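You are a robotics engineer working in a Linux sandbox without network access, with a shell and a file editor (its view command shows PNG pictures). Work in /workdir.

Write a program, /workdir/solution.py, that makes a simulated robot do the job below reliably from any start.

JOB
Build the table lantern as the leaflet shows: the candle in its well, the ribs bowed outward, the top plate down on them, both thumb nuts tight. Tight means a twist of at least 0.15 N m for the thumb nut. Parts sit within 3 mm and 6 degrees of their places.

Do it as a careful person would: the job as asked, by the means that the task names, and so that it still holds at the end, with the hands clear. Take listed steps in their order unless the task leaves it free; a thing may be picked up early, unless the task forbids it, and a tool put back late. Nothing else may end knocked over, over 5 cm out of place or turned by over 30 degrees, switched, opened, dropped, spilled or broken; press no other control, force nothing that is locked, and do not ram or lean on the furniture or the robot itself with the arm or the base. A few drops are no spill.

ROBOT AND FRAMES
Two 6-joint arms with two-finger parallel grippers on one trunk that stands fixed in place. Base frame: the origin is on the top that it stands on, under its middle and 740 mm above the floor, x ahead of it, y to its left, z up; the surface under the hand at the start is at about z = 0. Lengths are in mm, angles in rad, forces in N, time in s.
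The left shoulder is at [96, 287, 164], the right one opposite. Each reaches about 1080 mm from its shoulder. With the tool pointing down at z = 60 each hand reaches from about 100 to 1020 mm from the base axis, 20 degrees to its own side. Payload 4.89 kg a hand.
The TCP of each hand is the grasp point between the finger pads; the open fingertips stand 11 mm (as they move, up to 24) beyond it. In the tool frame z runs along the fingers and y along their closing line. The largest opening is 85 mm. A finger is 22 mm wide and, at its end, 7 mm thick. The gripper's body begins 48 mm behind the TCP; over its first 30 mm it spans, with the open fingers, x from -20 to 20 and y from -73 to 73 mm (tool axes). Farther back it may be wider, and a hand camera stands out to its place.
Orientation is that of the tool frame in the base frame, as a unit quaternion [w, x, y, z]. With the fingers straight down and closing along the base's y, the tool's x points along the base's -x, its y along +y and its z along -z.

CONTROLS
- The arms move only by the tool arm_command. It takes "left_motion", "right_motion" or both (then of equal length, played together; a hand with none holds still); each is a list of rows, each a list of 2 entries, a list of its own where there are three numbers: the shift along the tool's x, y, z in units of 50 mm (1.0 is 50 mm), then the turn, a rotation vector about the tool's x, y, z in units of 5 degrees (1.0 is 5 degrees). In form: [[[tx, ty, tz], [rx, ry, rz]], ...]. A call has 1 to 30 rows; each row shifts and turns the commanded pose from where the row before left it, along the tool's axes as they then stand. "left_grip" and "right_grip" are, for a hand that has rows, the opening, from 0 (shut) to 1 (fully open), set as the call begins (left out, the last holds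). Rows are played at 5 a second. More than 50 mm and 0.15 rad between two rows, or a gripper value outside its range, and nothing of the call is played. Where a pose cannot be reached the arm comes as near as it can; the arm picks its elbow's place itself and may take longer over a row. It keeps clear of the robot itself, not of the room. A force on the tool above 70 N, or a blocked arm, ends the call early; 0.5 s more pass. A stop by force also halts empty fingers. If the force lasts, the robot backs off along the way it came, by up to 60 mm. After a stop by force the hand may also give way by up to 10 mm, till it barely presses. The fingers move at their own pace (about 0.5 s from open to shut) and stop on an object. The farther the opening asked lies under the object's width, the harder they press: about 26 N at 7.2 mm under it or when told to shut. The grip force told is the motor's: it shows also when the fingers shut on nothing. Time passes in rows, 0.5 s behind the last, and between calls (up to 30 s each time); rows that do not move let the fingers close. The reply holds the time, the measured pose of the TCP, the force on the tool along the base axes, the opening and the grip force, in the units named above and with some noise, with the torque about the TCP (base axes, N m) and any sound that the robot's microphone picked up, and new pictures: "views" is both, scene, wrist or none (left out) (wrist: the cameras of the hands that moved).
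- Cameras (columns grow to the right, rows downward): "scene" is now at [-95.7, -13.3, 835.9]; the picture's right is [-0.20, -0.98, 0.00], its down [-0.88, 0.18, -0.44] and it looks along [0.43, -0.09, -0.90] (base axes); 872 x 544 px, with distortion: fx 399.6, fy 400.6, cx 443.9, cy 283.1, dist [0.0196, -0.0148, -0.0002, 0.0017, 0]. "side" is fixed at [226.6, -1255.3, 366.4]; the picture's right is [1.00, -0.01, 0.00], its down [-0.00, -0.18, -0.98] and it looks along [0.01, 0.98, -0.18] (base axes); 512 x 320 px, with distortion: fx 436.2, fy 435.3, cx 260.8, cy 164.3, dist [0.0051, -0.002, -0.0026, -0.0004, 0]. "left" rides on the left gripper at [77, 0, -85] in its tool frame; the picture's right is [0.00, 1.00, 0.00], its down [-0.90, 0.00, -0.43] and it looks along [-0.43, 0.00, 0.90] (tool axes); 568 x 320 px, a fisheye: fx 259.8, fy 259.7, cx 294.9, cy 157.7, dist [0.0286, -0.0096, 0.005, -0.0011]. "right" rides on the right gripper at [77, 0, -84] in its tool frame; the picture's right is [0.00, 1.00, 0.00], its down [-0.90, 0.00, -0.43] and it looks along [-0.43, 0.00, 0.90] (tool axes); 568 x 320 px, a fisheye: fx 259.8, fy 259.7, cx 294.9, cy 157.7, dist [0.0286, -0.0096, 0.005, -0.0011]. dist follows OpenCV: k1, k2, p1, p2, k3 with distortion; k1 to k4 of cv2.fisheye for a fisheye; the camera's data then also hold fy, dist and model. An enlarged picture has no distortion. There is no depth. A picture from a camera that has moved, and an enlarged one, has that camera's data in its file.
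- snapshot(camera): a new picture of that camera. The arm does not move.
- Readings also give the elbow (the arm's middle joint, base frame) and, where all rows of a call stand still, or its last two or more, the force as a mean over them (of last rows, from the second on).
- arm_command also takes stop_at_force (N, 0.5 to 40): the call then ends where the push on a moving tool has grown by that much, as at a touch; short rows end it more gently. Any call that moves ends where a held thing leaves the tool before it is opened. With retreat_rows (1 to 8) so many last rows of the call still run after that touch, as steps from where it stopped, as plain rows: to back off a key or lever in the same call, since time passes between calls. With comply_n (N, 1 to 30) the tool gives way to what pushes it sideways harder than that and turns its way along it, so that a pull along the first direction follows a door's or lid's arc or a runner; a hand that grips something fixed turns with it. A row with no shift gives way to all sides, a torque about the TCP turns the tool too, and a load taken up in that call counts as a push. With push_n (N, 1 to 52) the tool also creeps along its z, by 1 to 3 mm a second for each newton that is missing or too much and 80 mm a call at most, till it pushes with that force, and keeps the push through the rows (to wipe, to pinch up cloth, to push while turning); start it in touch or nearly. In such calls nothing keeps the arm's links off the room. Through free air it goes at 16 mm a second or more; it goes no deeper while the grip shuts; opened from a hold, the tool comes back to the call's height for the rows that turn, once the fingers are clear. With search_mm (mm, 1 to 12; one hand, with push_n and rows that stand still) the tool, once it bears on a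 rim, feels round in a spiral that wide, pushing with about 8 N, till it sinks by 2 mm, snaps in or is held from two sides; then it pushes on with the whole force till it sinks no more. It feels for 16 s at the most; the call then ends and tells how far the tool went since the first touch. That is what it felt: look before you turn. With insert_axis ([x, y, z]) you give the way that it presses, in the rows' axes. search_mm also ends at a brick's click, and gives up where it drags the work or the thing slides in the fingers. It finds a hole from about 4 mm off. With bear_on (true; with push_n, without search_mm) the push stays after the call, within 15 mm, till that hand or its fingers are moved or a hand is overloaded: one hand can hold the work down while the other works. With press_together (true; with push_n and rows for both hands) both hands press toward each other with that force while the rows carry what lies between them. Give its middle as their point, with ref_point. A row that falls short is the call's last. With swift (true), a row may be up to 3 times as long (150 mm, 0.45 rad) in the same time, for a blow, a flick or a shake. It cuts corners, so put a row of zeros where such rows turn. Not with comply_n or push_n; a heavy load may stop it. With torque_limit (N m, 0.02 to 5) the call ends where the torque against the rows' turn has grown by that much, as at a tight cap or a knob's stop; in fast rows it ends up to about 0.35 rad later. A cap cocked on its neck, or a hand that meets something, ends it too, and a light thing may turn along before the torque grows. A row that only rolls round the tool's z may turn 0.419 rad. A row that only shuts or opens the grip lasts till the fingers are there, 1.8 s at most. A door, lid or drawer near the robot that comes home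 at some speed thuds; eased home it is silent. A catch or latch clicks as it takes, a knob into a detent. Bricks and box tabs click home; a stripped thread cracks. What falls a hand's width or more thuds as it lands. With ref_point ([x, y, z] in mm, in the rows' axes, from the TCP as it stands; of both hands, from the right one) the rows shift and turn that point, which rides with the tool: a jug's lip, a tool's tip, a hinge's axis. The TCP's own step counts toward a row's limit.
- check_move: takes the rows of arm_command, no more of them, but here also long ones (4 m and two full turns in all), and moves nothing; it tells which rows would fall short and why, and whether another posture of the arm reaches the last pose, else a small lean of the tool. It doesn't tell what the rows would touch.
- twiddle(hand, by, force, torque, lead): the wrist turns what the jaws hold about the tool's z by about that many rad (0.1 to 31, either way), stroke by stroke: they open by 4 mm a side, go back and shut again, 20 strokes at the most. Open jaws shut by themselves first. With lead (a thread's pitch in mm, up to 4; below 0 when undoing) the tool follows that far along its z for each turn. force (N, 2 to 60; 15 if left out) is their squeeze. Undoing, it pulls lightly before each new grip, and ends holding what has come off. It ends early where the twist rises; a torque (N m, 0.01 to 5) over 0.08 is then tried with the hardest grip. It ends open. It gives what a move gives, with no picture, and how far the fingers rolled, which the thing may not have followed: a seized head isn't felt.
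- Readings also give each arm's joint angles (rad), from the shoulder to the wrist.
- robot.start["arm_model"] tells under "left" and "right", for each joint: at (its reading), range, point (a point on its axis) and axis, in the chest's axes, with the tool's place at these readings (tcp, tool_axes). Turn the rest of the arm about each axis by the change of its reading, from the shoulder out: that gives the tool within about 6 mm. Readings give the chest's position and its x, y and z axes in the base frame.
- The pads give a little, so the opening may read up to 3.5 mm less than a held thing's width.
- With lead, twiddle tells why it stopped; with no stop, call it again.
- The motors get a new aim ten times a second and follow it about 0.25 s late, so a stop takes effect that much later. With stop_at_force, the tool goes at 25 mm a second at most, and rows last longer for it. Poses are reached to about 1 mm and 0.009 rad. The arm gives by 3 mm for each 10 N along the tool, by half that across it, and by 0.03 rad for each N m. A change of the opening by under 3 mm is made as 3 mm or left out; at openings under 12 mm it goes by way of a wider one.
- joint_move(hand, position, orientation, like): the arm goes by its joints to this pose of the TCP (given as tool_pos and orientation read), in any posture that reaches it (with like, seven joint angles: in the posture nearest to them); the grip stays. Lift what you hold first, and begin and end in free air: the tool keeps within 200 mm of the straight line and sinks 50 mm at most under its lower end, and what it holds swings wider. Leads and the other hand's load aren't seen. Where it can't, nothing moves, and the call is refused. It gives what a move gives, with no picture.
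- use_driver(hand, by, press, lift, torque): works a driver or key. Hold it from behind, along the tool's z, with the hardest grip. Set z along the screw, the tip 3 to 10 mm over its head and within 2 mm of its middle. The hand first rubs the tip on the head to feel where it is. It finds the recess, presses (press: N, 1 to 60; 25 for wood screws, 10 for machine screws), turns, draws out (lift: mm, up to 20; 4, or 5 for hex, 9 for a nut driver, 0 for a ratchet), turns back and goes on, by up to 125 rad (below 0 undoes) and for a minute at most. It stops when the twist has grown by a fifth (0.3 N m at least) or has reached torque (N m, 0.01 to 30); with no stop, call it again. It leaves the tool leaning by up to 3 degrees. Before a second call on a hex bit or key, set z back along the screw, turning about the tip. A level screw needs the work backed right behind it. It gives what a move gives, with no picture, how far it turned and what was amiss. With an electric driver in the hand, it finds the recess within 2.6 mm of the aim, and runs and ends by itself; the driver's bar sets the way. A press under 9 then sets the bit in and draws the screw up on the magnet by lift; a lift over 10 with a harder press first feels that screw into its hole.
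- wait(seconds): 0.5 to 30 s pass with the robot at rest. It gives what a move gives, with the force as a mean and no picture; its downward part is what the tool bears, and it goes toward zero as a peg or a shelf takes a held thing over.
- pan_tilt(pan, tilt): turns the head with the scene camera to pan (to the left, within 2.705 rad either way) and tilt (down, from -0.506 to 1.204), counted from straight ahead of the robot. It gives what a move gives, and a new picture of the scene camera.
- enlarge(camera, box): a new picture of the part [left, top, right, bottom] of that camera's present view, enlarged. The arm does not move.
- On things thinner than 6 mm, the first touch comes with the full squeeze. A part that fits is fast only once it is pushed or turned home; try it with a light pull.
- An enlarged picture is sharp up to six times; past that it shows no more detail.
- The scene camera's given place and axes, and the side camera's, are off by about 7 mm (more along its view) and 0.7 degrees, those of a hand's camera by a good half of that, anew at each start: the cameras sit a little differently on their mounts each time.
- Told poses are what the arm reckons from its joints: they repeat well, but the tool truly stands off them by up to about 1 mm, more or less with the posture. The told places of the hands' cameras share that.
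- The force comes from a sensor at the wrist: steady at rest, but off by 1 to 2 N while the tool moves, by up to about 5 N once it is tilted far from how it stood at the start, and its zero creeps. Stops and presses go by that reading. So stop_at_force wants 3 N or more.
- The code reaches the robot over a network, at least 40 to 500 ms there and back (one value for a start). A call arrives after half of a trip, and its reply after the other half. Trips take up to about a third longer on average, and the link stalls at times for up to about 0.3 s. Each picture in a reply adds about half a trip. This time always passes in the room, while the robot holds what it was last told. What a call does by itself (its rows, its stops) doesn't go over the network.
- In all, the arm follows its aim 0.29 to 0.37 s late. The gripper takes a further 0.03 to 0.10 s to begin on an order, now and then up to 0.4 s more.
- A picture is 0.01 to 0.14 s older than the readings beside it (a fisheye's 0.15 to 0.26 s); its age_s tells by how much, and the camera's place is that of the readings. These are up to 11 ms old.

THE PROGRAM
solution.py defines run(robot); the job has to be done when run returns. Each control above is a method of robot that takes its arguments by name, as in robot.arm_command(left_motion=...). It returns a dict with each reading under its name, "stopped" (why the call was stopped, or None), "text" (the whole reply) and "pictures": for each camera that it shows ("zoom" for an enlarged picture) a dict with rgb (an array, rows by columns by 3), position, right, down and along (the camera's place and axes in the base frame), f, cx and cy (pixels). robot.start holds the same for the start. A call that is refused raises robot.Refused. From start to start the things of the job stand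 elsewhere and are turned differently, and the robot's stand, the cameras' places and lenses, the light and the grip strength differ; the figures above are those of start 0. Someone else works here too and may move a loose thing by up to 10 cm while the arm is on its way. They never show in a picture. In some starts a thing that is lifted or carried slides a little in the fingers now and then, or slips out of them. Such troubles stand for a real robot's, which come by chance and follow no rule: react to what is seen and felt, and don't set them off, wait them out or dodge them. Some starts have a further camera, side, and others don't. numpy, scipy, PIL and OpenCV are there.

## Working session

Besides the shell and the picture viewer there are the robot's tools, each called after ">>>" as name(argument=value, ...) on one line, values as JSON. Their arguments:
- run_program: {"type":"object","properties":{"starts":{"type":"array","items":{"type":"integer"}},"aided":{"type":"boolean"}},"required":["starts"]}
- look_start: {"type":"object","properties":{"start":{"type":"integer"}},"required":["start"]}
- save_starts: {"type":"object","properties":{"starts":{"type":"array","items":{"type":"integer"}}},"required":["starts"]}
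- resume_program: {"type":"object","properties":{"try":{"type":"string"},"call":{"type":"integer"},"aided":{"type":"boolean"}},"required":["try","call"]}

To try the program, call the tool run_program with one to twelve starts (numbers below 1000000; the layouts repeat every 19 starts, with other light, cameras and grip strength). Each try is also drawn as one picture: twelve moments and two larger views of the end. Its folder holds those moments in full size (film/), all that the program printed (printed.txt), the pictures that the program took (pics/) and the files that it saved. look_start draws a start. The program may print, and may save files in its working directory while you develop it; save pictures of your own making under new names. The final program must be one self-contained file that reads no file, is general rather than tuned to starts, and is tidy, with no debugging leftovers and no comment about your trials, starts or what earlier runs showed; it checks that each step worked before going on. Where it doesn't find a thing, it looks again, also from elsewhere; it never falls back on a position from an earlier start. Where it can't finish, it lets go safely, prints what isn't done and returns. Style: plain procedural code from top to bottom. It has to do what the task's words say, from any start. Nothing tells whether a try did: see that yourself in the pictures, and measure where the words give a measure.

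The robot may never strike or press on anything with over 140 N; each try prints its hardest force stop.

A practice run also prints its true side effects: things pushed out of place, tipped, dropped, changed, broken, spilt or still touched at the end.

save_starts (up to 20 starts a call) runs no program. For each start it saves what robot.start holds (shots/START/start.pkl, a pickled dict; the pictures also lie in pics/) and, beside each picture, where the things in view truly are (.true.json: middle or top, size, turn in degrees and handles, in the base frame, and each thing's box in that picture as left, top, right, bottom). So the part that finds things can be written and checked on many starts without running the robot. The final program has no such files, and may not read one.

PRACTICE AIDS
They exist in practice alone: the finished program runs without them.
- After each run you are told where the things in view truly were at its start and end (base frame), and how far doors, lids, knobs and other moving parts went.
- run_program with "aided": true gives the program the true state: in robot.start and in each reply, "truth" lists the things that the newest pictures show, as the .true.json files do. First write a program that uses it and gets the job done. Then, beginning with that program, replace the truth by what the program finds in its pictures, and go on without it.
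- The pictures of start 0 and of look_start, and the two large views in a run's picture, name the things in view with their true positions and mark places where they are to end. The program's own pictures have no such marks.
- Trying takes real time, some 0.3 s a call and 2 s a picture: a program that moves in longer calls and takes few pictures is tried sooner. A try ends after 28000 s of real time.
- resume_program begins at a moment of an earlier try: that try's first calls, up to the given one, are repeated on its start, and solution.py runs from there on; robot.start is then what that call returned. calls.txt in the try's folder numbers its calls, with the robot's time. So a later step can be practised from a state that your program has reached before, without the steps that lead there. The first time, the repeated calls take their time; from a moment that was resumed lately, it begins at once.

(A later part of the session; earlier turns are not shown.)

```bash
cd /workdir; cat src/p2_parts.py; cat src/p4_look.py
```

```text
# ---------------------------------------------------------------- the parts, each in its own frame

ROD_RADIUS, ROD_TOP, SLOT_RADIUS, BASE_TOP, WELL_FLOOR = 54.0, 156.0, 48.0, 18.0, 6.0
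RIB_HEIGHT, TENON, PLATE_TOP, PITCH = 120.0, 11.5, 144.0, 0.8


def polygon(radius, corners, z=0.0):
    angles = np.arange(corners) * 2 * np.pi / corners
    return np.c_[radius * np.cos(angles), radius * np.sin(angles), np.full(corners, z)]


def rib_line(across, heights):
    """Points of a rib's middle plane: across runs from -1 (hollow edge) to 1 (bowed edge); its foot is at z = 0."""
    bow = np.sin(np.pi * heights / RIB_HEIGHT)
    return np.c_[16 * bow + across * (14 - 3.5 * bow), 0 * heights, heights]


def rim(corners, size, step=7):
    """Balls of this size round a polygon."""
    return np.vstack([beads(a, b, size, step)[1:] for a, b in zip(corners, np.roll(corners, 1, 0))])


def slab(radius, z, size, step=14, hole=0):
    """A hexagonal plate as balls of this size."""
    return np.vstack([rim(polygon(r, 6, z), size, step) for r in np.arange(radius - size * 0.8, hole, -step)])


def with_radius(points, radius):
    return np.c_[points, np.full(len(points), radius)]


def edge(a, b, face, behind, colour, step):
    """Rows of: a point on the edge, its direction, the normal of the face on its left, that of the face
    which has to be turned away for the edge to show, and the mix of colours in which the left side is brighter."""
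    count = int(np.ceil(np.linalg.norm(b - a) / step))
    return [np.r_[a + (b - a) * (k + 0.5) / count, unit(b - a), face, behind, colour] for k in range(count)]


def outline(corners, face, colour, step):
    """The edges of a flat face, from its corners (anticlockwise; clockwise for a hole)."""
    return [row for a, b in zip(corners, np.roll(corners, -1, 0)) for row in edge(a, b, face, np.zeros(3), colour, step)]


def silhouette(rings, colour, step):
    """The edges that may bound a solid, from its cross-sections (anticlockwise, bottom to top)."""
    rings = np.array([0 * rings[0] + rings[0].mean(0), *rings, 0 * rings[-1] + rings[-1].mean(0)])
    quads = np.stack([rings[:-1], np.roll(rings[:-1], -1, 1), np.roll(rings[1:], -1, 1), rings[1:]])
    faces = unit(np.cross(quads[2] - quads[0], quads[3] - quads[1]))
    beside = [np.roll(faces, 1, 0), np.roll(faces, -1, 1), np.roll(faces, -1, 0), np.roll(faces, 1, 1)]
    return [row for side, k, j in np.ndindex(quads.shape[:3]) if faces[k, j] @ beside[side][k, j] < 0.9999
            for row in edge(quads[side, k, j], quads[(side + 1) % 4, k, j], faces[k, j], beside[side][k, j], colour, step)]


def rectangle(length, width, z):
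    return np.array([[-1, -1, 0], [1, -1, 0], [1, 1, 0], [-1, 1, 0]]) * [length / 2, width / 2, 0] + [0, 0, z]


def slot(index):
    """The pose, in the base's frame, of the rib that stands in this slot."""
    return turn(z=np.pi / 6 + index * np.pi / 3) @ shift(SLOT_RADIUS, 0, BASE_TOP)


def plate_edges(radius, z, hole, slot_length, slot_width):
    rows = outline(polygon(radius, 6, z), UP, WOOD, 4) + outline(polygon(hole, 6, z)[::-1], UP, WOOD, 5)
    for index in range(6):
        rows += outline(apply(slot(index), rectangle(slot_length, slot_width, z - BASE_TOP))[::-1], UP, WOOD, 4)
    return rows


def rib_edges():
    heights = np.linspace(0, RIB_HEIGHT, 25)
    hollow, bowed, half = rib_line(-1, heights), rib_line(1, heights), np.array([0, 3, 0])
    rows = silhouette(np.stack([hollow - half, bowed - half, bowed + half, hollow + half], 1), DARK, 3)
    rows += 4 * [row for row in rows if abs(row[4]) > 0.9 and abs(row[2] - RIB_HEIGHT / 2) > 59]   # its ends count more
    for side in (-1, 1):
        corners = np.vstack([bowed, hollow[::-1]]) + side * half
        rows += outline(corners[::-side], [0, side, 0], TEAL, 5)
        for centre in rib_line(0, RIB_HEIGHT * np.linspace(0.26, 0.74, 5)):
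            rows += outline(polygon(2.5, 8)[::side, [0, 2, 1]] + centre + side * half, [0, side, 0], TEAL, 5)
        bevel = np.array([[-5.5, 3, 122.5], [-3.75, 1.55, 125.5], [3.75, 1.55, 125.5], [5.5, 3, 122.5]]) * [side, side, 1]
        for a, b, step in zip(bevel, bevel[1:], (0.35, 1.5, 0.35)):
            rows += edge(a, b, [0, 0.9 * side, 0.44], np.zeros(3), -DARK, step)
    return rows


WOOD, TEAL, FLAME, DARK, ANY = np.array([[0.7, 0.3, -0.6], [-1, 0.5, 0.5], [0.5, 0, -0.8], [-0.5, -0.4, -0.4], [0, 0, 0]])
EDGES = {
    'base': np.array(plate_edges(82, BASE_TOP, 23.2, 16.4, 6.3)),
    'top': np.array(plate_edges(76, 6, 26.06, 11.9, 6.8)
                    + [row for x in (-ROD_RADIUS, ROD_RADIUS) for row in outline(polygon(3, 12, 6)[::-1] + [x, 0, 0], UP, WOOD, 3)]),
    'rods': np.array([row for x in (-ROD_RADIUS, ROD_RADIUS)
                      for row in silhouette([polygon(2.5, 12, z) + [x, 0, 0] for z in (30, ROD_TOP - 3)], ANY, 5)]),
    'rib': np.array(rib_edges()),
    'candle': np.array(silhouette([polygon(radius, 48, z) for radius, z in ((19, 0), (19, 47.8), (17.8, 49.3))], ANY, 3)
                       + outline(polygon(15, 36, 49.3)[::-1], UP, ANY, 3)
                       + silhouette([polygon(radius, 24, z) for radius, z in ((1.6, 45.8), (4.65, 53.3), (3.4, 60.6), (0.75, 68.5))], FLAME, 1.5)),
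    'nut': np.array(silhouette([polygon(13, 12, 6), polygon(13, 12, 15)], ANY, 1.5)
                    + outline(polygon(2.8, 24, 15)[::-1], UP, -DARK, 1) + outline(polygon(2.8, 24, 0), -UP, -DARK, 1)
                    + outline(polygon(7, 24, 0)[::-1], -UP, ANY, 2)),
    'foot': np.array(silhouette([rectangle(16, 6, 2 - TENON), rectangle(16, 6, -2)], ANY, 1)),
}
BALLS = {
    'base': np.vstack([slab(80, 9, 9), rim(polygon(79, 6, BASE_TOP - 2.5), 2.5)]
                      + [beads([x, 0, 20], [x, 0, ROD_TOP - 2], 2.5, 4) for x in (-ROD_RADIUS, ROD_RADIUS)]),
    'top': np.vstack([slab(76, 3, 3)] + [beads([0, -33, z], [0, 33, z], 3, 6) for z in (12, 24, 36, 45)]),
    'rib': np.vstack([with_radius(rib_line(across, np.linspace(2, RIB_HEIGHT - 2, 22)), 3) for across in (-0.78, 0, 0.78)]
                     + [beads([-5, 0, 3 - TENON], [5, 0, 3 - TENON], 3, 5), beads([-3, 0, RIB_HEIGHT + 2], [3, 0, RIB_HEIGHT + 2], 3, 5)]),
    'candle': np.vstack([with_radius(polygon(13, 10, z), 6) for z in (6, 18, 31, 43)] + [beads([0, 0, 53], [0, 0, 64], 3.5, 5)]),
    'nut': np.vstack([with_radius(polygon(8, 10, 10), 5), [[0, 0, 6, 6]]]),
    'rack': np.vstack([beads([-26, y, -9], [26, y, -9], 9, 13) for y in (-11, 0, 11)] + [rim(rectangle(65, 35, -2.5), 2.5)]),
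}
SCREENS = dict(BALLS, top=np.vstack([BALLS['top'], slab(76, 3, 4.5, 7, 26)]))
MIDDLE = {kind: (balls[:, :3].min(0) + balls[:, :3].max(0)) / 2 for kind, balls in BALLS.items()}
SIZE = {kind: (np.linalg.norm(balls[:, :3] - MIDDLE[kind], axis=1) + balls[:, 3]).max() for kind, balls in BALLS.items()}
PARTS = {'base': 1, 'top': 1, 'rib': 6, 'candle': 1, 'nut': 2}
ALL_ROUND = np.radians(np.arange(0, 360, 30))
SEATS = {   # in the base's frame
    'candle': [shift(z=WELL_FLOOR) @ turn(z=yaw) for yaw in np.radians(np.arange(0, 360, 15))],
    'rib': [slot(index) for index in range(6)],
    'top': [shift(z=BASE_TOP + RIB_HEIGHT) @ turn(z=yaw) for yaw in (0, np.pi)],
    'nut': [shift(x, 0, PLATE_TOP) @ turn(z=yaw) for x in (-ROD_RADIUS, ROD_RADIUS) for yaw in ALL_ROUND],
}


def grip_width(kind, grasp):
    """How wide a part is between the fingers; a rib may also be held by its edges."""
    return 22 if kind == 'rib' and abs(grasp[0, 1]) > 0.7 else {'rib': 6, 'top': 6, 'candle': 38, 'nut': 25}[kind]


def standing(pose):
    return pose[2, 2] > np.cos(0.12)


def level(pose):
    return shift(*pose[:3, 3]) @ turn(z=yaw_of(pose))


def nearest_turn(pose, kind, like):
    """The same placing of a symmetrical part, with its frame turned as near as can be to that of another pose."""
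    step = 2 * np.pi / {'rib': 1, 'top': 2, 'base': 2, 'nut': 12, 'candle': 360}[kind]
    return pose @ turn(z=step * np.round(yaw_of(inverse(pose) @ like) / step))


def loose(kind):
    return [name for name, thing in things.items() if thing['kind'] == kind and 'seat' not in thing]


def vacant(kind, seats=None):
    taken = [thing['seat'] for thing in things.values() if thing['kind'] == kind and 'seat' in thing]
    return [seat for seat in seats or SEATS[kind] if all(apart(seat, other)[0] > 20 for other in taken)]


# ---------------------------------------------------------------- looking round

LIKELY = {'base': 1.0, 'top': 1.3, 'rib': 1.0, 'candle': 1.4, 'nut': 1.4}   # a find's pattern score plus twice its edge share
SURE = {'base': 0.45, 'top': 0.45, 'rib': 0.4, 'candle': 0.4, 'nut': 0.5}   # the share of edges that confirms it from close by
LOOKOUTS = [(300, 300), (300, -300), (130, 230), (480, 330), (300, 480), (170, 0), (450, -330), (420, 0), (150, -250)]


def get_ready(robot):
    """Learns the arms and cameras from the first readings, and lifts both hands."""
    note(robot.start)
    for hand in HANDS:
        picture = robot.start['pictures'][hand]
        mount = inverse(tool_pose(hand)) @ camera_pose(picture)
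        arms[hand] = arm_shape(robot.start, hand)
        arms[hand].update({'aim': tool_pose(hand), 'width': 85.0, 'load': None, 'mishaps': 0, 'lens': picture,
                           'mount': mount, 'told mount': mount})
    balls = np.vstack([arm_balls(hand, joints_now(hand)) for hand in HANDS])
    room['walls'] = np.maximum((balls[:, :2] + balls[:, 3:]).max(0) - 10, [570, 530])
    room['floor'] = 200.0
    room['fixed'] = {'mast': np.vstack([beads([-10, 0, 0], [-10, 0, 50], 72, 30), beads([-20, 0, 70], [-110, 0, 840], 45, 30)])}
    for hand in HANDS:
        aim = arms[hand]['aim']
        slide(robot, hand, shift(z=max(380 - aim[2, 3], 0)) @ aim, **{hand + '_grip': 1.0})


def viewpoint(point, height, yaw, aside):
    """The tool's pose, fingers down at this height, from which its camera sees the point well clear of the fingers."""
    depth = height + 85 - point[2]
    return shift(point[0], point[1], height) @ turn(z=yaw) @ shift(77 - 0.38 * depth, aside * depth) @ DOWN


def look_over(robot, point, height, earlier=()):
    """Takes a hand, an empty one if it can, to where it sees the point from above,
    and from another side than the earlier views did. Returns that hand, or None."""
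    poses = np.array([viewpoint(point, height + more, yaw, aside) for more in (0, 70) for yaw in ALL_ROUND for aside in (0, 0.5, -0.5)])
    seen = unit(np.array([point - UP] + [eye_of(view)[:3, 3] for view in earlier]) - point)
    options = []
    for hand in HANDS:
        eyes, balls = (poses @ arms[hand]['mount'])[:, :3, 3], obstacles(hand)
        ways = unit(eyes - point)
        fresh = cdist(ways, seen).min(1).clip(0, 0.55)
        blocked = (link_gap(eyes, point + 40 * ways, balls[None, :, :3]) < balls[:, 3]).any(1)
        spare = rooms_at(hand, poses, arms[hand]['width'], load=load_balls(hand))
        merits = (np.minimum(spare, 30) / 10 + 30 * fresh + 40 * ways[:, 2] - 8 * blocked + dice.random(len(poses))
                  - effort(hand, poses) - poses[:, 2, 3] / 30 - 20 * bool(arms[hand]['load']))
        options += [(merits[index], hand, poses[index]) for index in np.flatnonzero((spare > 5) & (fresh > 0.15))]
    for _, hand, pose in sorted(options, key=lambda option: -option[0])[:8]:
        routes = plan(hand, pose)
        if routes:
            drive(robot, routes)
            return hand
    return None


def first_looks(robot):
    """Pictures ahead and back from where the hands stand, to find the walls and the leaflets."""
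    views = [snapshot(robot, hand) for hand in HANDS]
    map_room(views)
    for hand in HANDS:
        for roll in (2.7, -2.7, 2.0, -2.0, 1.4, -1.4):
            routes = plan(hand, posture(hand, [*joints_now(hand)[:5], roll])[0][0], alone=True)
            if routes:
                drive(robot, routes)
                views.append(snapshot(robot, hand))
                break
    map_room(views)
    return views


def confirm(views, kind, pose):
    """Fits a standing part to the pictures that show it best. Returns its pose and the share of edges that fit."""
    points = apply(pose, BALLS[kind][::3, :3])
    ways = np.array([eye_of(view)[:3, 3] - pose[:3, 3] for view in views])
    glare = (kind == 'nut') & (unit(ways)[:, 2] > 0.95)
    merits = np.array([in_sight(view, points).mean() for view in views]) / np.linalg.norm(ways, axis=1) / (1 + 3 * glare)
    best = [views[index] for index in np.argsort(-merits)[:4] if merits[index] > 0]
    pivot, fits = shift(12 * (kind == 'rib')), []
    for yaw in (0, 0.25, -0.25) if kind == 'rib' else (0,):
        guess = pose @ pivot @ turn(z=yaw) @ inverse(pivot)
        fits.append(fit_edges(best, kind, guess, [4, 4, 0, 0, 0, 0.15 * (kind != 'candle')], 4, pivot=pivot)[:2])
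        if fits[-1][1] > 0.5:
            break
    pose, share = max(fits, key=lambda fit: fit[1])
    return (with_handle(views, pose) if kind == 'top' else pose), share


def search(robot, kind, count, views, height=0.0):
    """Poses of so many parts of this kind that stand at this height, from these pictures and as many more, from elsewhere,
    as it takes. The more of the table has been seen, the less clearly the best finds have to show."""
    for looks, lookout in enumerate([*LOOKOUTS, None]):
        finds = [(score, *confirm(views, kind, pose)) for score, pose in spot(views, kind, 2 * count + 1, height)]
        merits = np.array([score + 2 * share for score, _, share in finds])
        best = np.argsort(-merits)[:count]
        if merits[best[-1]] > LIKELY[kind] * (1 - looks / 70):
            return [finds[index][1] for index in best]
        hand = lookout and look_over(robot, (*lookout, 0), 330)
        if hand:
            views.append(snapshot(robot, hand))
    raise Trouble(f'cannot find every {kind}')


def points_of(kind, pose):
    return apply(pose, EDGES[kind][:, :3])


def calibrate(robot, hand, views):
    """Finds how the camera truly sits on the hand, and the base's pose, from looks at it from several sides."""
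    base = things['base']['pose']
    first = 1 if joints_now(hand)[5] < 0 else -1
    spots = [shift(base[0, 3] + x, base[1, 3] + y, z) @ DOWN
             for z in (260, 310, 360) for x, y in ((0, 0), (60, 0), (0, -60), (0, 60), (100, -80), (100, 80))]
    close = {0: [], 90: []}
    for roll, aside in ((-2.4, 0), (-0.8, 0), (0.8, 0), (2.4, 0), (2.4, 90)):
        poses = [posture(hand, [*joints[:5], first * roll])[0][0] @ shift(y=way * aside)
                 for joints in joints_for(hand, spots) for way in (-1, 1)]
        pose = next((pose for pose in poses if rooms_at(hand, pose, 85)[0] > 5), None)
        if pose is not None:
            go(robot, hand, pose)
            close[aside] += filter(None, [close_up(robot, hand, points_of('base', base))])
            views.append(snapshot(robot, hand))
    if len(close[0]) < 3:
        raise Trouble(f'the {hand} hand cannot look at the base')
    mount, both = arms[hand]['mount'], close[0] + close[90]
    # The look from aside tells how the camera is turned about the tool's axis; the rest is truer without it.
    for chosen, reach, yaw_slack in ((both, 10, 0.2), (both, 2, 0.2), (close[0], 1.5, 0), (close[0], 1, 0)):
        base, share, error = fit_edges(chosen, 'base', base, [20, 20, 0.3, 0.01, 0.01, yaw_slack], reach,
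                                       mount_slack=[4, 4, 4, 0.01, 0.01, 0.01])
        base = above(level(base), -base[2, 3])
        arms[hand]['mount'] = arms[hand]['mount'] @ error
    if share < 0.6:
        arms[hand]['mount'] = mount
        raise Trouble(f'the base does not show clearly to the {hand} hand')
    things['base']['pose'] = with_rods(both, base)


def with_rods(views, base):
    """The base's pose, turned so that its x axis runs through the rods."""
    poses = [base @ turn(z=k * np.pi / 3) for k in range(3)]
    return max(poses, key=lambda pose: fit_edges(views, 'rods', pose, [0.1, 0.1, 0, 0.001, 0.001, 0], 0.6)[1])


def with_handle(views, top):
    """The top plate's pose, turned so that its y axis runs along the handle."""
    handle = beads([0, -26, 42], [0, 26, 42], 0, 3)[:, :3]
    return max((top @ turn(z=k * np.pi / 3) for k in range(3)), key=lambda pose: share_of(views, 'rib', apply(pose, handle)))


def survey(robot, whim):
    """Finds the room's bounds and every part, and calibrates both hand cameras."""
    things.clear()
    views = first_looks(robot)
    if whim:
        views += look_round(robot, dice.uniform([200, -200, 0], [400, 300, 0]), 330)
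    things['base'] = dict(kind='base', pose=search(robot, 'base', 1, views)[0], seat=np.eye(4))
    for hand in HANDS[::-1]:
        calibrate(robot, hand, views)
    map_room(views)
    for kind in ('top', 'rib', 'candle', 'nut'):
        for index, pose in enumerate(search(robot, kind, PARTS[kind], views, BASE_TOP * (kind == 'rib'))):
            things[f'{kind} {index + 1}' if PARTS[kind] > 1 else kind] = dict(kind=kind, pose=pose)
            if kind == 'rib':
                room['fixed'][f'rack {index + 1}'] = placed(pose, BALLS['rack'])
    room['floor'] = 0.0
    return True


# ---------------------------------------------------------------- looking closely

def screens(*names):
    """The parts, other than these, that may be in the way of a look."""
    return np.vstack([placed(thing['pose'], SCREENS[thing['kind']]) for name, thing in things.items() if name not in names])


def measure(robot, hand, name, slack, reach, pivot=np.eye(4)):
    """Fits a part to a close-up of where it should be. Returns its pose and whether it is surely there."""
    kind, guess = things[name]['kind'], things[name]['pose']
    view = close_up(robot, hand, points_of(kind, guess))
    if view is None:
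        return guess, False
    guesses = [guess @ turn(z=k * np.pi / 18) for k in range(3 if kind == 'nut' else 1)]
    pose, share, _ = max((fit_edges([view], kind, pose, slack, reach, screens(name), pivot) for pose in guesses), key=lambda fit: fit[1])
    if share < 0.65:
        again = fit_edges([view], kind, pose, slack, 2 * reach, screens(name), pivot)
        pose, share = again[:2] if again[1] > share + 0.1 else (pose, share)
    return nearest_turn(pose, kind, guess), share > SURE[kind]


def examine(robot, hand, name):
    """Brings the pose of a part up to date, and makes sure that it is still where it was."""
    thing = things[name]
    kind, before = thing['kind'], thing['pose']
    pivot = inverse(before) @ shift(*apply(before, MIDDLE[kind] * [1, 1, 0]))
    spin = 0 if kind == 'candle' and standing(before) else 0.1
    pose, sure = measure(robot, hand, name, [5, 5, 0.5, 0.003, 0.003, spin], 4, pivot)
    thing['lost'] = not sure
    if sure:
        thing['pose'] = level(pose) if before[2, 2] > 0.9999 else pose
    distance, angle = apart(thing['pose'], before)
    if 'seat' in thing:
        carry_along(name)
    if not sure or distance > 8 or angle > 0.3:
        raise Trouble(f'the {name} is not where it was')


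def carry_along(name):
    """Puts all parts of the lantern where they are by the pose of this one."""
    base = things[name]['pose'] @ inverse(things[name]['seat'])
    for thing in things.values():
        if 'seat' in thing:
            thing['pose'] = base @ thing['seat']


def examine_lantern(robot, hand):
    examine(robot, hand, 'top' if 'seat' in things['top'] else 'base')


def holds(hand):
    arm = arms[hand]
    return abs(readings[hand + '_width'] - grip_width(things[arm['load']]['kind'], inverse(arm['hold']))) < 4


def check_load(robot, hand):
    """Makes sure that the hand still holds its part, and measures how the part sits in the fingers,
    in which it may have slid. Returns the tool's pose as the picture tells it."""
    arm = arms[hand]
    name = arm['load']
    kind = things[name]['kind']
    if not holds(hand):
        raise Trouble(f'the {name} is not in the fingers')
    guess = tool_pose(hand) @ arm['hold']
    view = close_up(robot, hand, np.vstack([points_of(kind, guess), points_of(kind, above(guess, -15))]))
    guess = view['tool'] @ arm['hold']
    pivot = inverse(arm['hold']) @ shift(z=8)

    def fit(pose, slack, reach):
        return fit_edges([view], kind, pose, slack, reach, screens(name), pivot)[:2]

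    pose, share = fit(guess, [0.4, 0.4, 0.6, 0.01, 0.006, 0.01], 1.5)
    if share < 0.85:
        loose = [2, 0.5, 2, 0.01, 0.03, 0.01]
        slid = max((fit(above(guess, -drop), loose, 2) for drop in np.arange(-30, 46, 3)), key=lambda found: found[1])
        for _ in range(3):
            slid = fit(slid[0], loose, 2)
        if slid[1] > share + 0.05:
            pose, share = slid
    if share < SURE[kind]:
        raise Trouble(f'cannot see how the {name} sits in the fingers')
    arm['hold'] = inverse(view['tool']) @ pose
    things[name]['pose'] = pose
    return view['tool']


# ---------------------------------------------------------------- finding a part again

def look_round(robot, point, height, size=None):
    """Pictures of a point from three sides; close-ups, if the size of the thing there is given."""
    views = []
    for _ in range(3):
        hand = look_over(robot, point, height, views)
        if hand:
            views += filter(None, [close_up(robot, hand, point + polygon(size, 8)) if size else snapshot(robot, hand)])
    return views


def make_out(views, name, rough):
    """The pose of a part that lies anyhow near this rough one, from close-ups, and the share of its edges that fit."""
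    kind = things[name]['kind']
    point, pivot, reach = apply(rough, MIDDLE[kind]), shift(*MIDDLE[kind]), SIZE[kind] + 25
    _, poses = sift(views, name, table_round(point, reach), reach / 50, point[2] + reach)
    features = np.c_[(poses @ pivot)[:, :3, 3], 12 * poses[:, :3, 2], 12 * poses[:, :3, 0] * (kind in ('rib', 'top'))]
    guesses = [rough, *poses[distinct(features, 6, 6)]]
    if kind == 'rib':
        guesses += [guess @ shift(z=RIB_HEIGHT) @ turn(x=np.pi) for guess in guesses[:3]]
    elif kind == 'nut':
        guesses += [shift(*features[0, :3]) @ turn(x=flip) @ inverse(pivot) for flip in (0, np.pi)]
    fits = []
    for pose in guesses:
        for reach in (4, 2):
            pose, share, _ = fit_edges(views, kind, pose, [3, 3, 3, 0.1, 0.1, 0.1], reach, screens(name), pivot)
        foot = fit_edges(views, 'foot', pose, [0.1, 0.1, 0.1, 0, 0, 0], 0.7, screens(name))[1] if kind == 'rib' else 0
        fits.append((share + foot / 4, share, pose))
    _, share, pose = max(fits, key=lambda fit: fit[0])
    return at_rest(kind, pose), share


def at_rest(kind, pose, drop=2):
    """A pose, put right where the part is nearly upright, or less than this drop above the table."""
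    tilt, middle = np.cross(pose[:3, 2], UP) * np.sign(pose[2, 2]), apply(pose, MIDDLE[kind])
    if np.linalg.norm(tilt) < (0.25 if kind == 'nut' else 0.05):
        pose = shift(*middle) @ turn(*tilt) @ shift(*-middle) @ pose
    elif kind == 'candle':
        pose = pose @ turn(z=np.arctan2(pose[2, 1], pose[2, 0]))
    lowest = (placed(pose, BALLS[kind]) @ [0, 0, 1, -1]).min()
    return above(pose, -lowest) if lowest < drop else pose


def find_part(robot, name):
    """The pose of a part that has been dropped or moved. Looks round where it was, and then farther afield."""
    kind, last = things[name]['kind'], things[name]['pose'][:3, 3] * [1, 1, 0]
    views, tried = look_round(robot, last, 300), []
    lookouts = sorted(LOOKOUTS, key=lambda lookout: np.hypot(*(lookout - last[:2])))
    for reach, more in ((280, []), (400, lookouts[:3]), (2000, lookouts[3:])):
        views += [snapshot(robot, hand) for hand in (look_over(robot, (*lookout, 0), 330) for lookout in more) if hand]
        scores, poses = sift(views, name, table_round(last, reach), 3 if reach < 500 else 4, 190)
        points = (poses @ shift(*MIDDLE[kind]))[scores > max(scores[0] - 0.3, -0.1), :3, 3]
        for index in distinct(points, SIZE[kind] + 15, 3):
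            if all(np.linalg.norm(points[index] - other) > 15 for other in tried):
                tried.append(points[index])
                close = look_round(robot, points[index], 220 + points[index, 2] / 2, SIZE[kind] + 12)
                pose, share = make_out(close, name, poses[index]) if len(close) > 1 else (None, 0)
                if share > SURE[kind]:
                    return pose
    raise Trouble(f'cannot find the {name}')


def find_again(robot, name):
    """Finds a part that is not where it was; an installed one stands for the whole lantern."""
    thing = things[name]
    kind, last = thing['kind'], thing['pose']
    if 'seat' in thing:
        pose = search(robot, kind, 1, look_round(robot, last[:3, 3], 330), last[2, 3])[0]
        if kind == 'base':
            pose = with_rods(look_round(robot, above(pose, 80)[:3, 3], 280, 90), pose)
        thing['pose'] = nearest_turn(pose, kind, last)
        carry_along(name)
    else:
        thing['pose'] = find_part(robot, name)
    thing['lost'] = False
```

```bash
cd /workdir; cat dev/build.sh; echo ------; cat dev/debug.py; echo ------; cat dev/x13.py; echo ------; cat dev/x14.py; echo -----; cat dev/x12.py; echo ----; cat dev/t27.py; echo ----; cat dev/mkstate.py; echo; cat dev/lg.sh; ls runs | tail -30
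```

```text
#!/bin/bash
# usage: build.sh [extra.py ...]   (development build with logging)
cd /workdir
{ cat src/p*.py; echo; echo "TRACE = 'calibrate choose take put look_over search screw_down tighten recover find_again hand_over set_down draw_out restore let_go check_seat'.split(); DUMP_STATE = ('choose', 'screw_down', 'tighten', 'recover')"; for f in "$@"; do cat $f; done; cat dev/debug.py; } > solution.py
python3 -m py_compile solution.py
------


# ================= development logging (not part of the program)
import pickle, copy, time as _time, traceback as _tb
np.set_printoptions(suppress=True, precision=2, linewidth=200)
_states = {}
_log = open('log.txt', 'w', buffering=1)
class _Store:
    '''keeps entries on disk; each picture once'''
    seen = {}
    def __init__(s, tag): s.tag, s.n = tag, 0
    def __len__(s): return s.n
    def append(s, e):
        vs = []
        for v in e['views']:
            if '_id' not in v:
                v['_id'] = _Store.seen['n'] = _Store.seen.get('n', 0) + 1
                pickle.dump(('view', v['_id'], dict({k: x for k, x in v.items() if k not in ('tones', 'rgb')}, png=cv2.imencode('.png', v['rgb'])[1])), _disk)
            vs.append(v['_id'])
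        pickle.dump((s.tag, s.n, dict(e, views=vs)), _disk); _disk.flush(); s.n += 1
_disk = open('log.stream', 'wb')
_fits, _spots = _Store('fits'), _Store('spots')
_depth, _calls, _scores, _quiet, _truth = [0], [0], [], [0], {}
def _p(*a): print('%4d %4.0f' % (_calls[0], readings.get('clock', 0)) + ' ' * _depth[0], *a, file=_log)
def _ps(T): return '(%.1f %.1f %.1f|%.1f t%.1f)' % (*T[:3, 3], np.degrees(yaw_of(T)), np.degrees(np.arccos(np.clip(abs(T[2, 2]), 0, 1))))
def _short(a):
    if isinstance(a, np.ndarray): return _ps(a) if a.shape == (4, 4) else str(a) if a.size < 7 else '..'
    if isinstance(a, (list, tuple)): return '[' + ' '.join(map(_short, a)) + ']' if len(a) < 7 else '[%d]' % len(a)
    if isinstance(a, (float, np.floating)): return '%.2f' % a
    if isinstance(a, (str, int, bool, np.bool_)) or a is None: return str(a)
    return ''
def _trace(name):
    f = globals().get(name)
    if f is None: return
    def g(*a, **k):
        if name in DUMP_STATE: _states[_calls[0]] = copy.deepcopy(({h: dict(a, lens=dict(a['lens'], rgb=None)) for h, a in arms.items()}, things, room, {k: v for k, v in readings.items() if k != 'truth'}))
        _p(name, *map(_short, a)); _depth[0] += 1
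        try:
            r = f(*a, **k)
            if r is not None: _p('->', _short(r))
            return r
        except Trouble as e:
            if not hasattr(e, 'seen'): e.seen = 1; _p('TROUBLE', e)
            raise
        finally: _depth[0] -= 1
    globals()[name] = g
for _n in TRACE: _trace(_n)
_fit = fit_edges
def fit_edges(views, kind, guess, slack, reach, *a, **k):
    r = _fit(views, kind, guess, slack, reach, *a, **k)
    if _quiet[0] == 2: _tmp.append(dict(views=views, kind=kind, guess=guess, slack=slack, reach=reach, a=a, k=k, r=r, mount={h: arms[h]['mount'] for h in HANDS}))
    if _quiet[0]: return r
    d = inverse(guess) @ r[0]
    _p('fit#%d' % len(_fits), kind, '%.2f' % r[1], _ps(r[0]), d[:3, 3], np.degrees(rotvec(d)))
    _fits.append(dict(views=views, kind=kind, guess=guess, slack=slack, reach=reach, a=a, k=k, r=r, mount={h: arms[h]['mount'] for h in HANDS}))
    return r
_spot = spot
def spot(views, kind, count, *a, **k):
    r = _spot(views, kind, count, *a, **k)
    _p('spot#%d' % len(_spots), kind, len(views))
    _scores[:] = [s for s, p in r]
    _spots.append(dict(views=list(views), kind=kind, count=count, a=a, room=copy.deepcopy(room), mount={h: arms[h]['mount'] for h in HANDS}))
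    return r
_confirm = confirm
def confirm(views, kind, pose):
    _quiet[0] = 1; r = _confirm(views, kind, pose); _quiet[0] = 0
    sc = _scores.pop(0) if _scores else 0
    if sc + 2 * r[1] > LIKELY[kind] - 0.25: _p('  cand %.2f+%.2f=%.2f' % (sc, r[1], sc + 2 * r[1]), _ps(r[0]), '' if sc + 2 * r[1] > LIKELY[kind] else 'no')
    return r
_check = check_load
def check_load(robot, hand):
    _quiet[0] = 2; h0 = arms[hand]['hold']; _tmp.clear()
    try: return _check(robot, hand)
    finally:
        _quiet[0] = 0
        if _tmp:
            f = max(_tmp, key=lambda f: f['r'][1]); d = inverse(h0) @ arms[hand]['hold']
            _p(' load#%d' % len(_fits), f['kind'], '%.2f (first %.2f)' % (f['r'][1], _tmp[0]['r'][1]), _ps(things[arms[hand]['load']]['pose']), d[:3, 3], np.degrees(rotvec(d)), 'SLID' if abs(d[2, 3]) > 2 else ''); _fits.append(f)
_tmp = []
_map = map_room
def map_room(views):
    _spots.append(dict(views=list(views), kind='room', room=copy.deepcopy(room), mount={h: arms[h]['mount'] for h in HANDS}))
    r = _map(views)
    _p('room#%d' % (len(_spots) - 1), room['walls'], [k[-1] for k in room['fixed'] if 'leaflet' in k], *['%.2f(%d %d|%d)' % (s, *p[:2, 3], np.degrees(yaw_of(p))) for s, p in r or []])
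    return r
_play = play
def play(robot, hand, poses, **k):
    r = _play(robot, hand, poses, **k)
    if r or any('grip' not in x for x in k): _p('play', hand, k, _ps(tool_pose(hand)), 'short', (tool_pose(hand) - poses[-1])[:3, 3], 'F', readings[hand + '_ft_force'], 'w', readings[hand + '_width'], (r or '')[:150])
    return r
class _Robot:
    def __init__(s, robot): s.robot = robot; s.start = robot.start; s.Refused = robot.Refused
    def __getattr__(s, n):
        def f(**k):
            try: r = getattr(s.robot, n)(**k)
            finally: _calls[0] += 1
            if n in ('twiddle',) or 'search_mm' in k or 'torque_limit' in k:
                h = k.get('hand') or ('left' if 'left_motion' in k else 'right'); _p(n, {a: b for a, b in k.items() if 'motion' not in a}, r[h + '_tool_pos'], 'roll', r[h + '_joint angles'][-1], 'F', r['left_ft_force'], r['right_ft_force'], 'T', r[h + '_wrist_torque'][2], r[h + '_gripper_force'], '|'.join(l for l in r['text'].split('\n') if not l.startswith(('left', 'right', 'chest', 'head', 'clock')))[:130])
            if 'truth' in r: _truth[_calls[0]] = r['truth']
            return r
        return f
_sift = sift
def sift(views, name, *a):
    r = _sift(views, name, *a); kind = things[name]['kind']; c = (r[1] @ shift(*MIDDLE[kind]))[:, :3, 3]
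    _p('sift#%d' % len(_spots), len(views), *['%.2f(%d %d %d t%d)' % (r[0][k], *c[k], np.degrees(np.arccos(r[1][k, 2, 2].clip(-1, 1)))) for k in distinct(c, 30, 3)])
    _spots.append(dict(views=list(views), name=name, a=a, room=copy.deepcopy(room), things=copy.deepcopy(things), mount={h: arms[h]['mount'] for h in HANDS}, best=r[1][0]))
    return r
_make_out = make_out
def make_out(views, name, rough):
    _quiet[0] = 1
    try: r = _make_out(views, name, rough)
    finally: _quiet[0] = 0
    _p('made out#%d' % len(_fits), name, '%.2f' % r[1], _ps(r[0]), 'axis', r[0][:3, 2])
    _fits.append(dict(views=views, rough=rough, name=name, things=copy.deepcopy(things), room=copy.deepcopy(room), kind=things[name]['kind'], r=r, a=(screens(name),), mount={h: arms[h]['mount'] for h in HANDS}))
    return r
_run = run
_calls[0] = globals().get('FIRST_CALL', 0)
def run(robot):
    t = _time.time()
    try: _run(_Robot(robot))
    except Exception: print('\n'.join(l[:150] for l in _tb.format_exc().split('\n') if '^^' not in l and '~~' not in l and ', in g' not in l and 'f(*a' not in l)[-500:], file=_log); print(_tb.format_exc().split('\n')[-2])
    _p('end; real', round(_time.time() - t), 'cpu', round(_time.process_time()), 'MB', __import__('resource').getrusage(0).ru_maxrss // 1024)
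    pickle.dump(dict(arms=arms, room=room, things=things, calls=_calls[0], states=_states, truth=_truth), open('log.pkl', 'wb'))
------

def back_probe(robot, name, say=print):
    strokes = {hand: free_stroke(hand, name) for hand in HANDS}
    hand = max(HANDS, key=lambda hand: len(strokes[hand]) - effort(hand, things[name]['pose'] @ NUT_GRASP)[0])
    grip = strokes[hand][len(strokes[hand]) // 2]
    set_fingers(robot, hand, 39)
    go(robot, hand, above(grip, 60), [grip]); examine_lantern(robot, hand)
    def step(deg):
        r = note(robot.arm_command(**{hand + '_motion': [[[0, 0, 0], [0, 0, deg / 5]]] + STILL * 3}, views='wrist'))
        t = r['truth']; top = [x for x in t if x['name'] == 'top plate'][0]['yaw']
        nuts = sorted([x for x in t if x['name'] == 'thumb nut'], key=lambda x: np.hypot(*(x['centre'] - things[name]['pose'][:3, 3])[:2]))
        return (nuts[0]['yaw'] - top) % 360, top, r[hand + '_wrist_torque'][2]
    a = step(0)
    grip_nut(robot, hand, name, grip)
    s = [a] + [step(-3) for _ in range(4)]
    say('PROBE', name, 'rel', [int(x[0]) for x in s], 'top turned %d' % (s[-1][1] - a[1]), 'T', [round(x[2] - a[2], 2) for x in s[1:]])
    arms[hand]['aim'] = tool_pose(hand)
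    set_fingers(robot, hand, 39)
    slide(robot, hand, above(arms[hand]['aim'], 60), 15)
------
def run(robot):
    restore(robot)
    tighten(robot, 0, 'nut 1'); free_hands(robot); back_probe(robot, 'nut 1')
    tighten(robot, 0, 'nut 2'); free_hands(robot); back_probe(robot, 'nut 1'); back_probe(robot, 'nut 2')
    tighten(robot, 0, 'nut 1'); free_hands(robot); back_probe(robot, 'nut 1'); back_probe(robot, 'nut 2')
-----

def probe(robot, name, *runs):
    for hand in HANDS: set_fingers(robot, hand, 39)
    hand, grip, rest = working_poses(name, 0)[0]
    other = OTHER[hand]
    set_fingers(robot, other, 0)
    go(robot, hand, above(grip, 60), [grip]); examine_lantern(robot, hand)
    go(robot, other, above(rest, 25), alone=True)
    slide(robot, other, above(rest, -8), 2, stop_at_force=5)
    slide(robot, other, above(arms[other]['aim'], -4), 1)
    def step(deg):
        r = note(robot.arm_command(**{hand + '_motion': [[[0, 0, 0], [0, 0, deg / 5]]] + STILL * 3}, views='wrist'))
        t = r['truth']; nuts = sorted([x for x in t if x['name'] == 'thumb nut'], key=lambda x: x['centre'][1])
        return '%.0f:%.2f %s' % (np.degrees(yaw_of(tool_pose(hand))), r[hand + '_wrist_torque'][2], ','.join('%d' % x['yaw'] for x in nuts + [x for x in t if x['name'] == 'top plate']))
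    for deg, count in runs:
        print(name, 'before', step(0), end=' ')
        grip_nut(robot, hand, name, grip)
        print(deg, step(0), *[step(deg) for _ in range(count)], sep=' | ')
        arms[hand]['aim'] = tool_pose(hand)
        set_fingers(robot, hand, 39)
        slide(robot, hand, above(arms[hand]['aim'], 60), 15)
    slide(robot, other, above(arms[other]['aim'], 30), 10); print('other up', step(0))
def run(robot):
    restore(robot)
    probe(robot, 'nut 1', (-1.5, 6), (2, 18), (-1.5, 6), (2, 12)); probe(robot, 'nut 2', (-1.5, 6), (2, 10))
----
import sys,pickle,glob,numpy as np,re
for run in sys.argv[1:]:
    L=pickle.load(open(f'/workdir/runs/{run}/log.pkl','rb')); log=open(f'/workdir/runs/{run}/log.txt').read().split('\n')
    marks={int(l.split()[0]):l for l in log if ' twiddle' in l or 'RECHECK' in l}
    first=min(marks)-6; print(run); last=None
    for c in sorted(set(L['truth'])|set(marks)):
        if c<first: continue
        if c in marks: print('   ',c,re.sub(r"\{.*rolled",'',marks[c])[9:45].strip())
        if c in L['truth']:
            t=L['truth'][c]; top=[x for x in t if x['name']=='top plate']; nuts=sorted([x for x in t if x['name']=='thumb nut'],key=lambda x:x['centre'][1])
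            if top and len(nuts)==2:
                s=[(int((n['yaw']-top[0]['yaw'])%360)) for n in nuts]+[top[0]['yaw']]
                if s!=last: print(c,s); last=s
----
# usage: mkstate.py RUN [CALL]  -> dev/state.py with the program's state at that call (default: the end)
import sys, pickle, zlib, base64, glob, numpy as np
L = pickle.load(open(glob.glob(f'/workdir/runs/{sys.argv[1]}*')[0] + '/log.pkl', 'rb'))
print('states at', list(L['states']), 'end', L['calls'])
call = int(sys.argv[2]) if len(sys.argv) > 2 else L['calls']
st = L['states'][call][:3] if call != L['calls'] else (L['arms'], L['things'], L['room'])
for a in st[0].values(): a['lens'] = dict(a['lens'], rgb=np.zeros((320, 568, 3), np.uint8))
open('/workdir/dev/state.py', 'w').write(f'''
FIRST_CALL = {call}
def restore(robot):
    import pickle, zlib, base64
    for d, v in zip((arms, things, room), pickle.loads(zlib.decompress(base64.b64decode({base64.b64encode(zlib.compress(pickle.dumps(st)))!r})))): d.update(v)
    note(robot.wait(seconds=0.5))
''')

#!/bin/bash
# compact log of a run
f=$(ls -d /workdir/runs/$1*/ | head -1)log.txt
grep -v "  -> \|choose\|cand \|spot#\|search \| room[ #]" $f | grep -v "fit#[0-9]* base 0.[89]\|fit#[0-9]* base 1.0\|fit#[0-9]* rods\|load#[0-9]* rib 0.[89]. (first 0.[89]\|stop_at_force.: 10.*w [0-9.]* $" | cut -c1-${2:-150}
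044_start164
044_start165
044_start166
045_start152
045_start153
045_start154
045_start155
045_start156
045_start157
045_start158
045_start159
045_start160
045_start161
045_start167
045_start168
046_start152
046_start153
046_start154
046_start156
046_start157
046_start158
046_start159
046_start161
046_start168
046_start170
046_start171
046_start172
047_start159
048_start159
049_start159
```

```bash
cd /workdir; for r in 047 048 049; do echo == $r; cat runs/${r}_start159/printed.txt | cut -c1-900; done; grep -n "twiddle\|torque_limit" runs/049_start159/log.txt | cut -c1-400; grep -n "twiddle\|torque_limit" runs/046_start159/log.txt | cut -c1-330 | tail -30
```

```text
== 047
nut 1 | 24.2 | -126:0.080 [-32, 160, -34] | -128:0.050 [-32, 158, -34] | -129:0.060 [-32, 156, -34] | -131:0.070 [-32, 154, -34] | -133:0.070 [-32, 152, -34] | -135:0.060 [-32, 150, -34] | -138:0.100 [-32, 148, -34] | -139:0.260 [-32, 147, -35] | -141:0.270 [-32, 147, -35] | -143:0.260 [-32, 147, -35] | -145:0.240 [-32, 147, -35] | -147:0.230 [-32, 147, -35] | -149:0.230 [-32, 147, -35] | -151:0.200 [-32, 147, -35] | -153:0.190 [-32, 147, -35]
open -154:0.030 [-32, 147, -35]
up -154:0.020 [-32, 147, -35]
other up -154:0.020 [-33, 147, -35]
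later -154:0.010 [-33, 147, -35]
nut 2 | 24.0 | -17:0.010 [-33, 147, -35] | -20:0.050 [-35, 146, -35] | -21:0.220 [-35, 146, -35] | -23:0.280 [-35, 146, -35] | -25:0.270 [-35, 146, -35] | -27:0.250 [-35, 146, -35] | -29:0.260 [-35, 146, -35] | -31:0.200 [-35, 146, -35] | -33:0.210 [-36, 146, -35] | -35:0.190 [-36, 146, -36] | -37:0.180 [-36, 146, -36] | -39:0.130 [-36, 146, -36] | -41:0.130 [-36, 146, -35] | -43:0.110 [-36, 146, -35] | -45:0.080 [-36, 146, -36]
open -45:0.040 [-36, 146, -36]
up -45:0.030 [-36, 146, -36]
other up -45:0.030 [-36, 146, -35]
later -45:0.020 [-36, 146, -35]
nut 1 | 23.9 | -140:0.060 [-35, 145, -35] | -141:0.160 [-35, 145, -36] | -143:0.240 [-36, 144, -36] | -145:0.280 [-36, 144, -36] | -147:0.250 [-36, 144, -36] | -149:0.250 [-36, 144, -36] | -151:0.210 [-36, 144, -36] | -153:0.230 [-36, 144, -36] | -155:0.190 [-36, 144, -36] | -157:0.200 [-36, 144, -36] | -159:0.130 [-36, 144, -36] | -161:0.070 [-36, 144, -36] | -163:0.070 [-36, 144, -36] | -166:0.060 [-36, 144, -36] | -167:0.050 [-36, 144, -36]
open -167:0.040 [-36, 144, -36]
up -167:0.020 [-36, 144, -36]
other up -167:0.020 [-36, 144, -36]
later -167:0.020 [-36, 144, -36]
== 048
nut 1 before -121:0.02 -32,160,-34 -1.5 | -125:0.06 -32,160,-34 | -124:-0.01 -32,161,-34 | -122:0.01 -32,162,-34 | -121:0.01 -32,164,-34 | -119:0.01 -32,165,-34 | -118:0.01 -32,167,-34 | -116:0.00 -32,168,-34
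nut 1 before -116:0.03 -32,168,-34 2 | -117:0.05 -32,168,-34 | -119:0.07 -32,167,-34 | -121:0.07 -32,165,-34 | -123:0.06 -32,163,-34 | -124:0.18 -32,161,-34 | -127:0.07 -32,161,-34 | -129:0.09 -32,159,-34 | -131:0.09 -32,157,-34 | -132:0.07 -32,155,-34 | -134:0.08 -32,153,-34 | -137:0.07 -32,151,-34 | -138:0.08 -33,149,-34 | -140:0.10 -33,147,-34 | -142:0.30 -33,147,-34 | -144:0.24 -33,147,-34 | -146:0.25 -33,147,-35 | -148:0.22 -33,147,-35 | -150:0.21 -33,147,-35 | -152:0.19 -33,147,-35
nut 1 before -153:0.01 -33,147,-34 -1.5 | -109:-0.01 -33,147,-34 | -107:-0.03 -33,148,-34 | -106:-0.04 -33,149,-34 | -105:-0.14 -33,150,-34 | -103:-0.18 -32,150,-34 | -102:-0.21 -32,150,-34 | -100:-0.25 -32,150,-34
nut 1 before -100:0.00 -32,150,-34 2 | -135:0.04 -32,150,-34 | -136:0.11 -33,149,-34 | -138:0.18 -34,147,-34 | -140:0.25 -34,147,-34 | -142:0.32 -34,147,-34 | -144:0.27 -34,147,-34 | -146:0.26 -34,147,-34 | -148:0.23 -34,147,-34 | -150:0.19 -34,147,-34 | -152:0.21 -34,147,-34 | -154:0.16 -34,147,-34 | -156:0.14 -34,147,-34 | -158:0.10 -34,147,-34
other up -158:0.01 -34,146,-34
nut 2 before -3:0.03 -34,146,-34 -1.5 | 11:0.05 -34,146,-34 | 12:-0.07 -34,147,-34 | 13:-0.12 -33,147,-34 | 14:-0.14 -33,147,-34 | 16:-0.19 -33,147,-34 | 18:-0.17 -32,147,-34 | 19:-0.15 -32,147,-34
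nut 2 before 19:0.03 -32,147,-34 2 | -16:0.02 -32,148,-34 | -18:0.14 -32,147,-34 | -20:0.16 -33,147,-34 | -22:0.22 -34,147,-34 | -24:0.35 -34,147,-34 | -26:0.27 -34,147,-34 | -28:0.27 -34,147,-34 | -30:0.19 -34,147,-34 | -32:0.21 -34,147,-34 | -34:0.22 -34,147,-34 | -36:0.15 -34,147,-34
other up -36:0.05 -35,146,-34
== 049
PROBE nut 1 rel [191, 194, 195, 196, 199] top turned 3 T [-0.09, -0.07, -0.1, -0.08]
PROBE nut 1 rel [200, 202, 205, 208, 211] top turned 1 T [-0.02, -0.03, -0.04, -0.03]
PROBE nut 2 rel [4, 6, 9, 12, 15] top turned 0 T [-0.02, -0.02, -0.02, -0.03]
PROBE nut 1 rel [181, 182, 183, 183, 183] top turned 9 T [-0.05, -0.06, -0.07, -0.07]
PROBE nut 2 rel [14, 17, 20, 23, 26] top turned 0 T [-0.01, -0.01, -0.03, -0.03]
8: 696 1353  twiddle {'hand': 'left', 'by': 1.5, 'lead': 0.8, 'torque': 0.24, 'force': 60} [228.5, 110.5, 173.7] roll 1.004 F [1.0, -0.7, 0.0] [0.2, 0.3, 11.6] T 0.03 0.1 fingers rolled: 0.611|strokes: 2|stopped: the twist at the wrist rose to the torque asked for
19: 730 1423  twiddle {'hand': 'right', 'by': 1.5, 'lead': 0.8, 'torque': 0.24, 'force': 60} [321.1, 53.2, 174.0] roll -1.965 F [-1.3, 0.1, 12.8] [0.7, -0.5, 0.0] T 0.06 0.1 fingers rolled: 0.227|strokes: 2|stopped: the twist at the wrist rose to the torque asked for
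34: 778 1515  twiddle {'hand': 'left', 'by': 1.5, 'lead': 0.8, 'torque': 0.24, 'force': 60} [228.7, 109.4, 173.1] roll 1.461 F [1.4, -1.2, 0.3] [-0.2, 0.0, 11.8] T 0.02 0.1 fingers rolled: 0.855|strokes: 2|stopped: the twist at the wrist rose to the torque asked for
453: 570 1080  arm_command {'push_n': 6, 'torque_limit': 0.1} [226.7, 107.0, 177.0] roll 2.861 F [1.1, -1.0, 0.4] [1.4, -0.6, 4.4] T 0.06 23.2 
457: 577 1095  arm_command {'push_n': 6, 'torque_limit': 0.1} [226.7, 107.0, 175.9] roll 2.855 F [0.8, -1.0, 0.5] [0.6, 2.7, 4.5] T 0.07 23.9 
461: 585 1111  arm_command {'push_n': 6, 'torque_limit': 0.1} [227.2, 107.9, 175.6] roll 2.852 F [0.8, -0.9, 0.1] [1.2, 2.2, 3.9] T 0.05 23.5 
465: 592 1126  arm_command {'push_n': 6, 'torque_limit': 0.1} [227.1, 108.1, 174.3] roll 2.859 F [0.5, -1.0, 0.1] [0.4, 1.6, 6.6] T 0.06 24.1 
469: 599 1140  arm_command {'push_n': 6, 'torque_limit': 0.1} [227.6, 109.4, 174.4] roll 2.855 F [0.9, -1.0, 0.1] [0.5, 2.0, 7.1] T 0.03 23.8 
473: 608 1157  arm_command {'push_n': 3, 'torque_limit': 0.1} [227.6, 108.6, 173.8] roll 2.857 F [0.6, -1.1, 0.3] [1.3, 0.2, 2.6] T 0.04 23.8 
477: 615 1173  arm_command {'push_n': 3, 'torque_limit': 0.1} [227.3, 108.6, 173.7] roll 2.63 F [0.7, -0.9, -0.1] [0.9, 0.5, 1.2] T -0.03 23.7 stopped in row 29 (right hand): the torque grew by the amount asked; the commanded pose is now the measured one
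484: 627 1201  arm_command {'push_n': 6, 'torque_limit': 0.1} [316.3, 47.4, 177.4] roll 2.843 F [1.0, -0.7, 0.0] [0.9, 2.0, 4.5] T 0.06 24.4 
488: 635 1217  arm_command {'push_n': 6, 'torque_limit': 0.1} [316.2, 47.6, 176.3] roll 2.845 F [0.9, -0.9, 0.2] [-0.2, -0.7, 6.0] T 0.04 23.6 
492: 642 1234  arm_command {'push_n': 6, 'torque_limit': 0.1} [316.4, 47.7, 175.6] roll 2.845 F [1.0, -0.9, 0.0] [-0.5, -0.6, 5.7] T 0.05 23.9 
496: 649 1250  arm_command {'push_n': 6, 'torque_limit': 0.1} [317.4, 48.7, 174.9] roll 2.84 F [1.0, -0.8, -0.1] [-0.1, -1.6, 7.6] T 0.03 23.2 
500: 656 1267  arm_command {'push_n': 6, 'torque_limit': 0.1} [317.2, 48.5, 173.8] roll 2.857 F [1.1, -0.9, 0.1] [-0.4, -0.8, 5.6] T 0.03 23.9 
504: 663 1281  arm_command {'push_n': 3, 'torque_limit': 0.1} [317.8, 48.5, 174.0] roll 2.861 F [1.0, -0.9, 0.1] [0.7, 0.2, 3.6] T 0.06 23.7 
508: 672 1300  arm_command {'push_n': 3, 'torque_limit': 0.1} [317.5, 48.5, 172.9] roll 2.864 F [1.1, -0.8, 0.1] [0.4, 0.0, 3.4] T 0.05 23.6 
512: 679 1317  arm_command {'push_n': 3, 'torque_limit': 0.1} [318.3, 48.6, 173.3] roll -1.19 F [1.0, -0.8, 0.1] [0.1, -0.2, 0.9] T -0.04 23.6 stopped in row 8 (right hand): the torque grew by the amount asked; the commanded pose is now the measured one
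520: 696 1355  twiddle {'hand': 'left', 'by': 1.5, 'lead': 0.8, 'torque': 0.24, 'force': 60} [228.6, 110.3, 173.6] roll 1.025 F [1.5, -1.1, 0.4] [-0.2, 0.1, 11.3] T 0.02 0.1 fingers rolled: 0.611|strokes: 2|stopped: the twist at the wrist rose to the torque asked for
527: 713 1399  twiddle {'hand': 'right', 'by': 1.5, 'lead': 0.8, 'torque': 0.24, 'force': 60} [318.5, 49.0, 174.0] roll -1.473 F [-0.7, -0.6, 12.3] [0.1, 0.0, 0.1] T 0.04 0.1 fingers rolled: 0.14|strokes: 2|stopped: the twist at the wrist rose to the torque asked for
535: 735 1449  twiddle {'hand': 'left', 'by': 1.5, 'lead': 0.8, 'torque': 0.24, 'force': 60} [229.7, 110.6, 172.7] roll 0.843 F [1.5, -0.7, 0.9] [-0.1, -0.7, 12.2] T 0.03 0.0 fingers rolled: 0.628|strokes: 2|stopped: the twist at the wrist rose to the torque asked for
```

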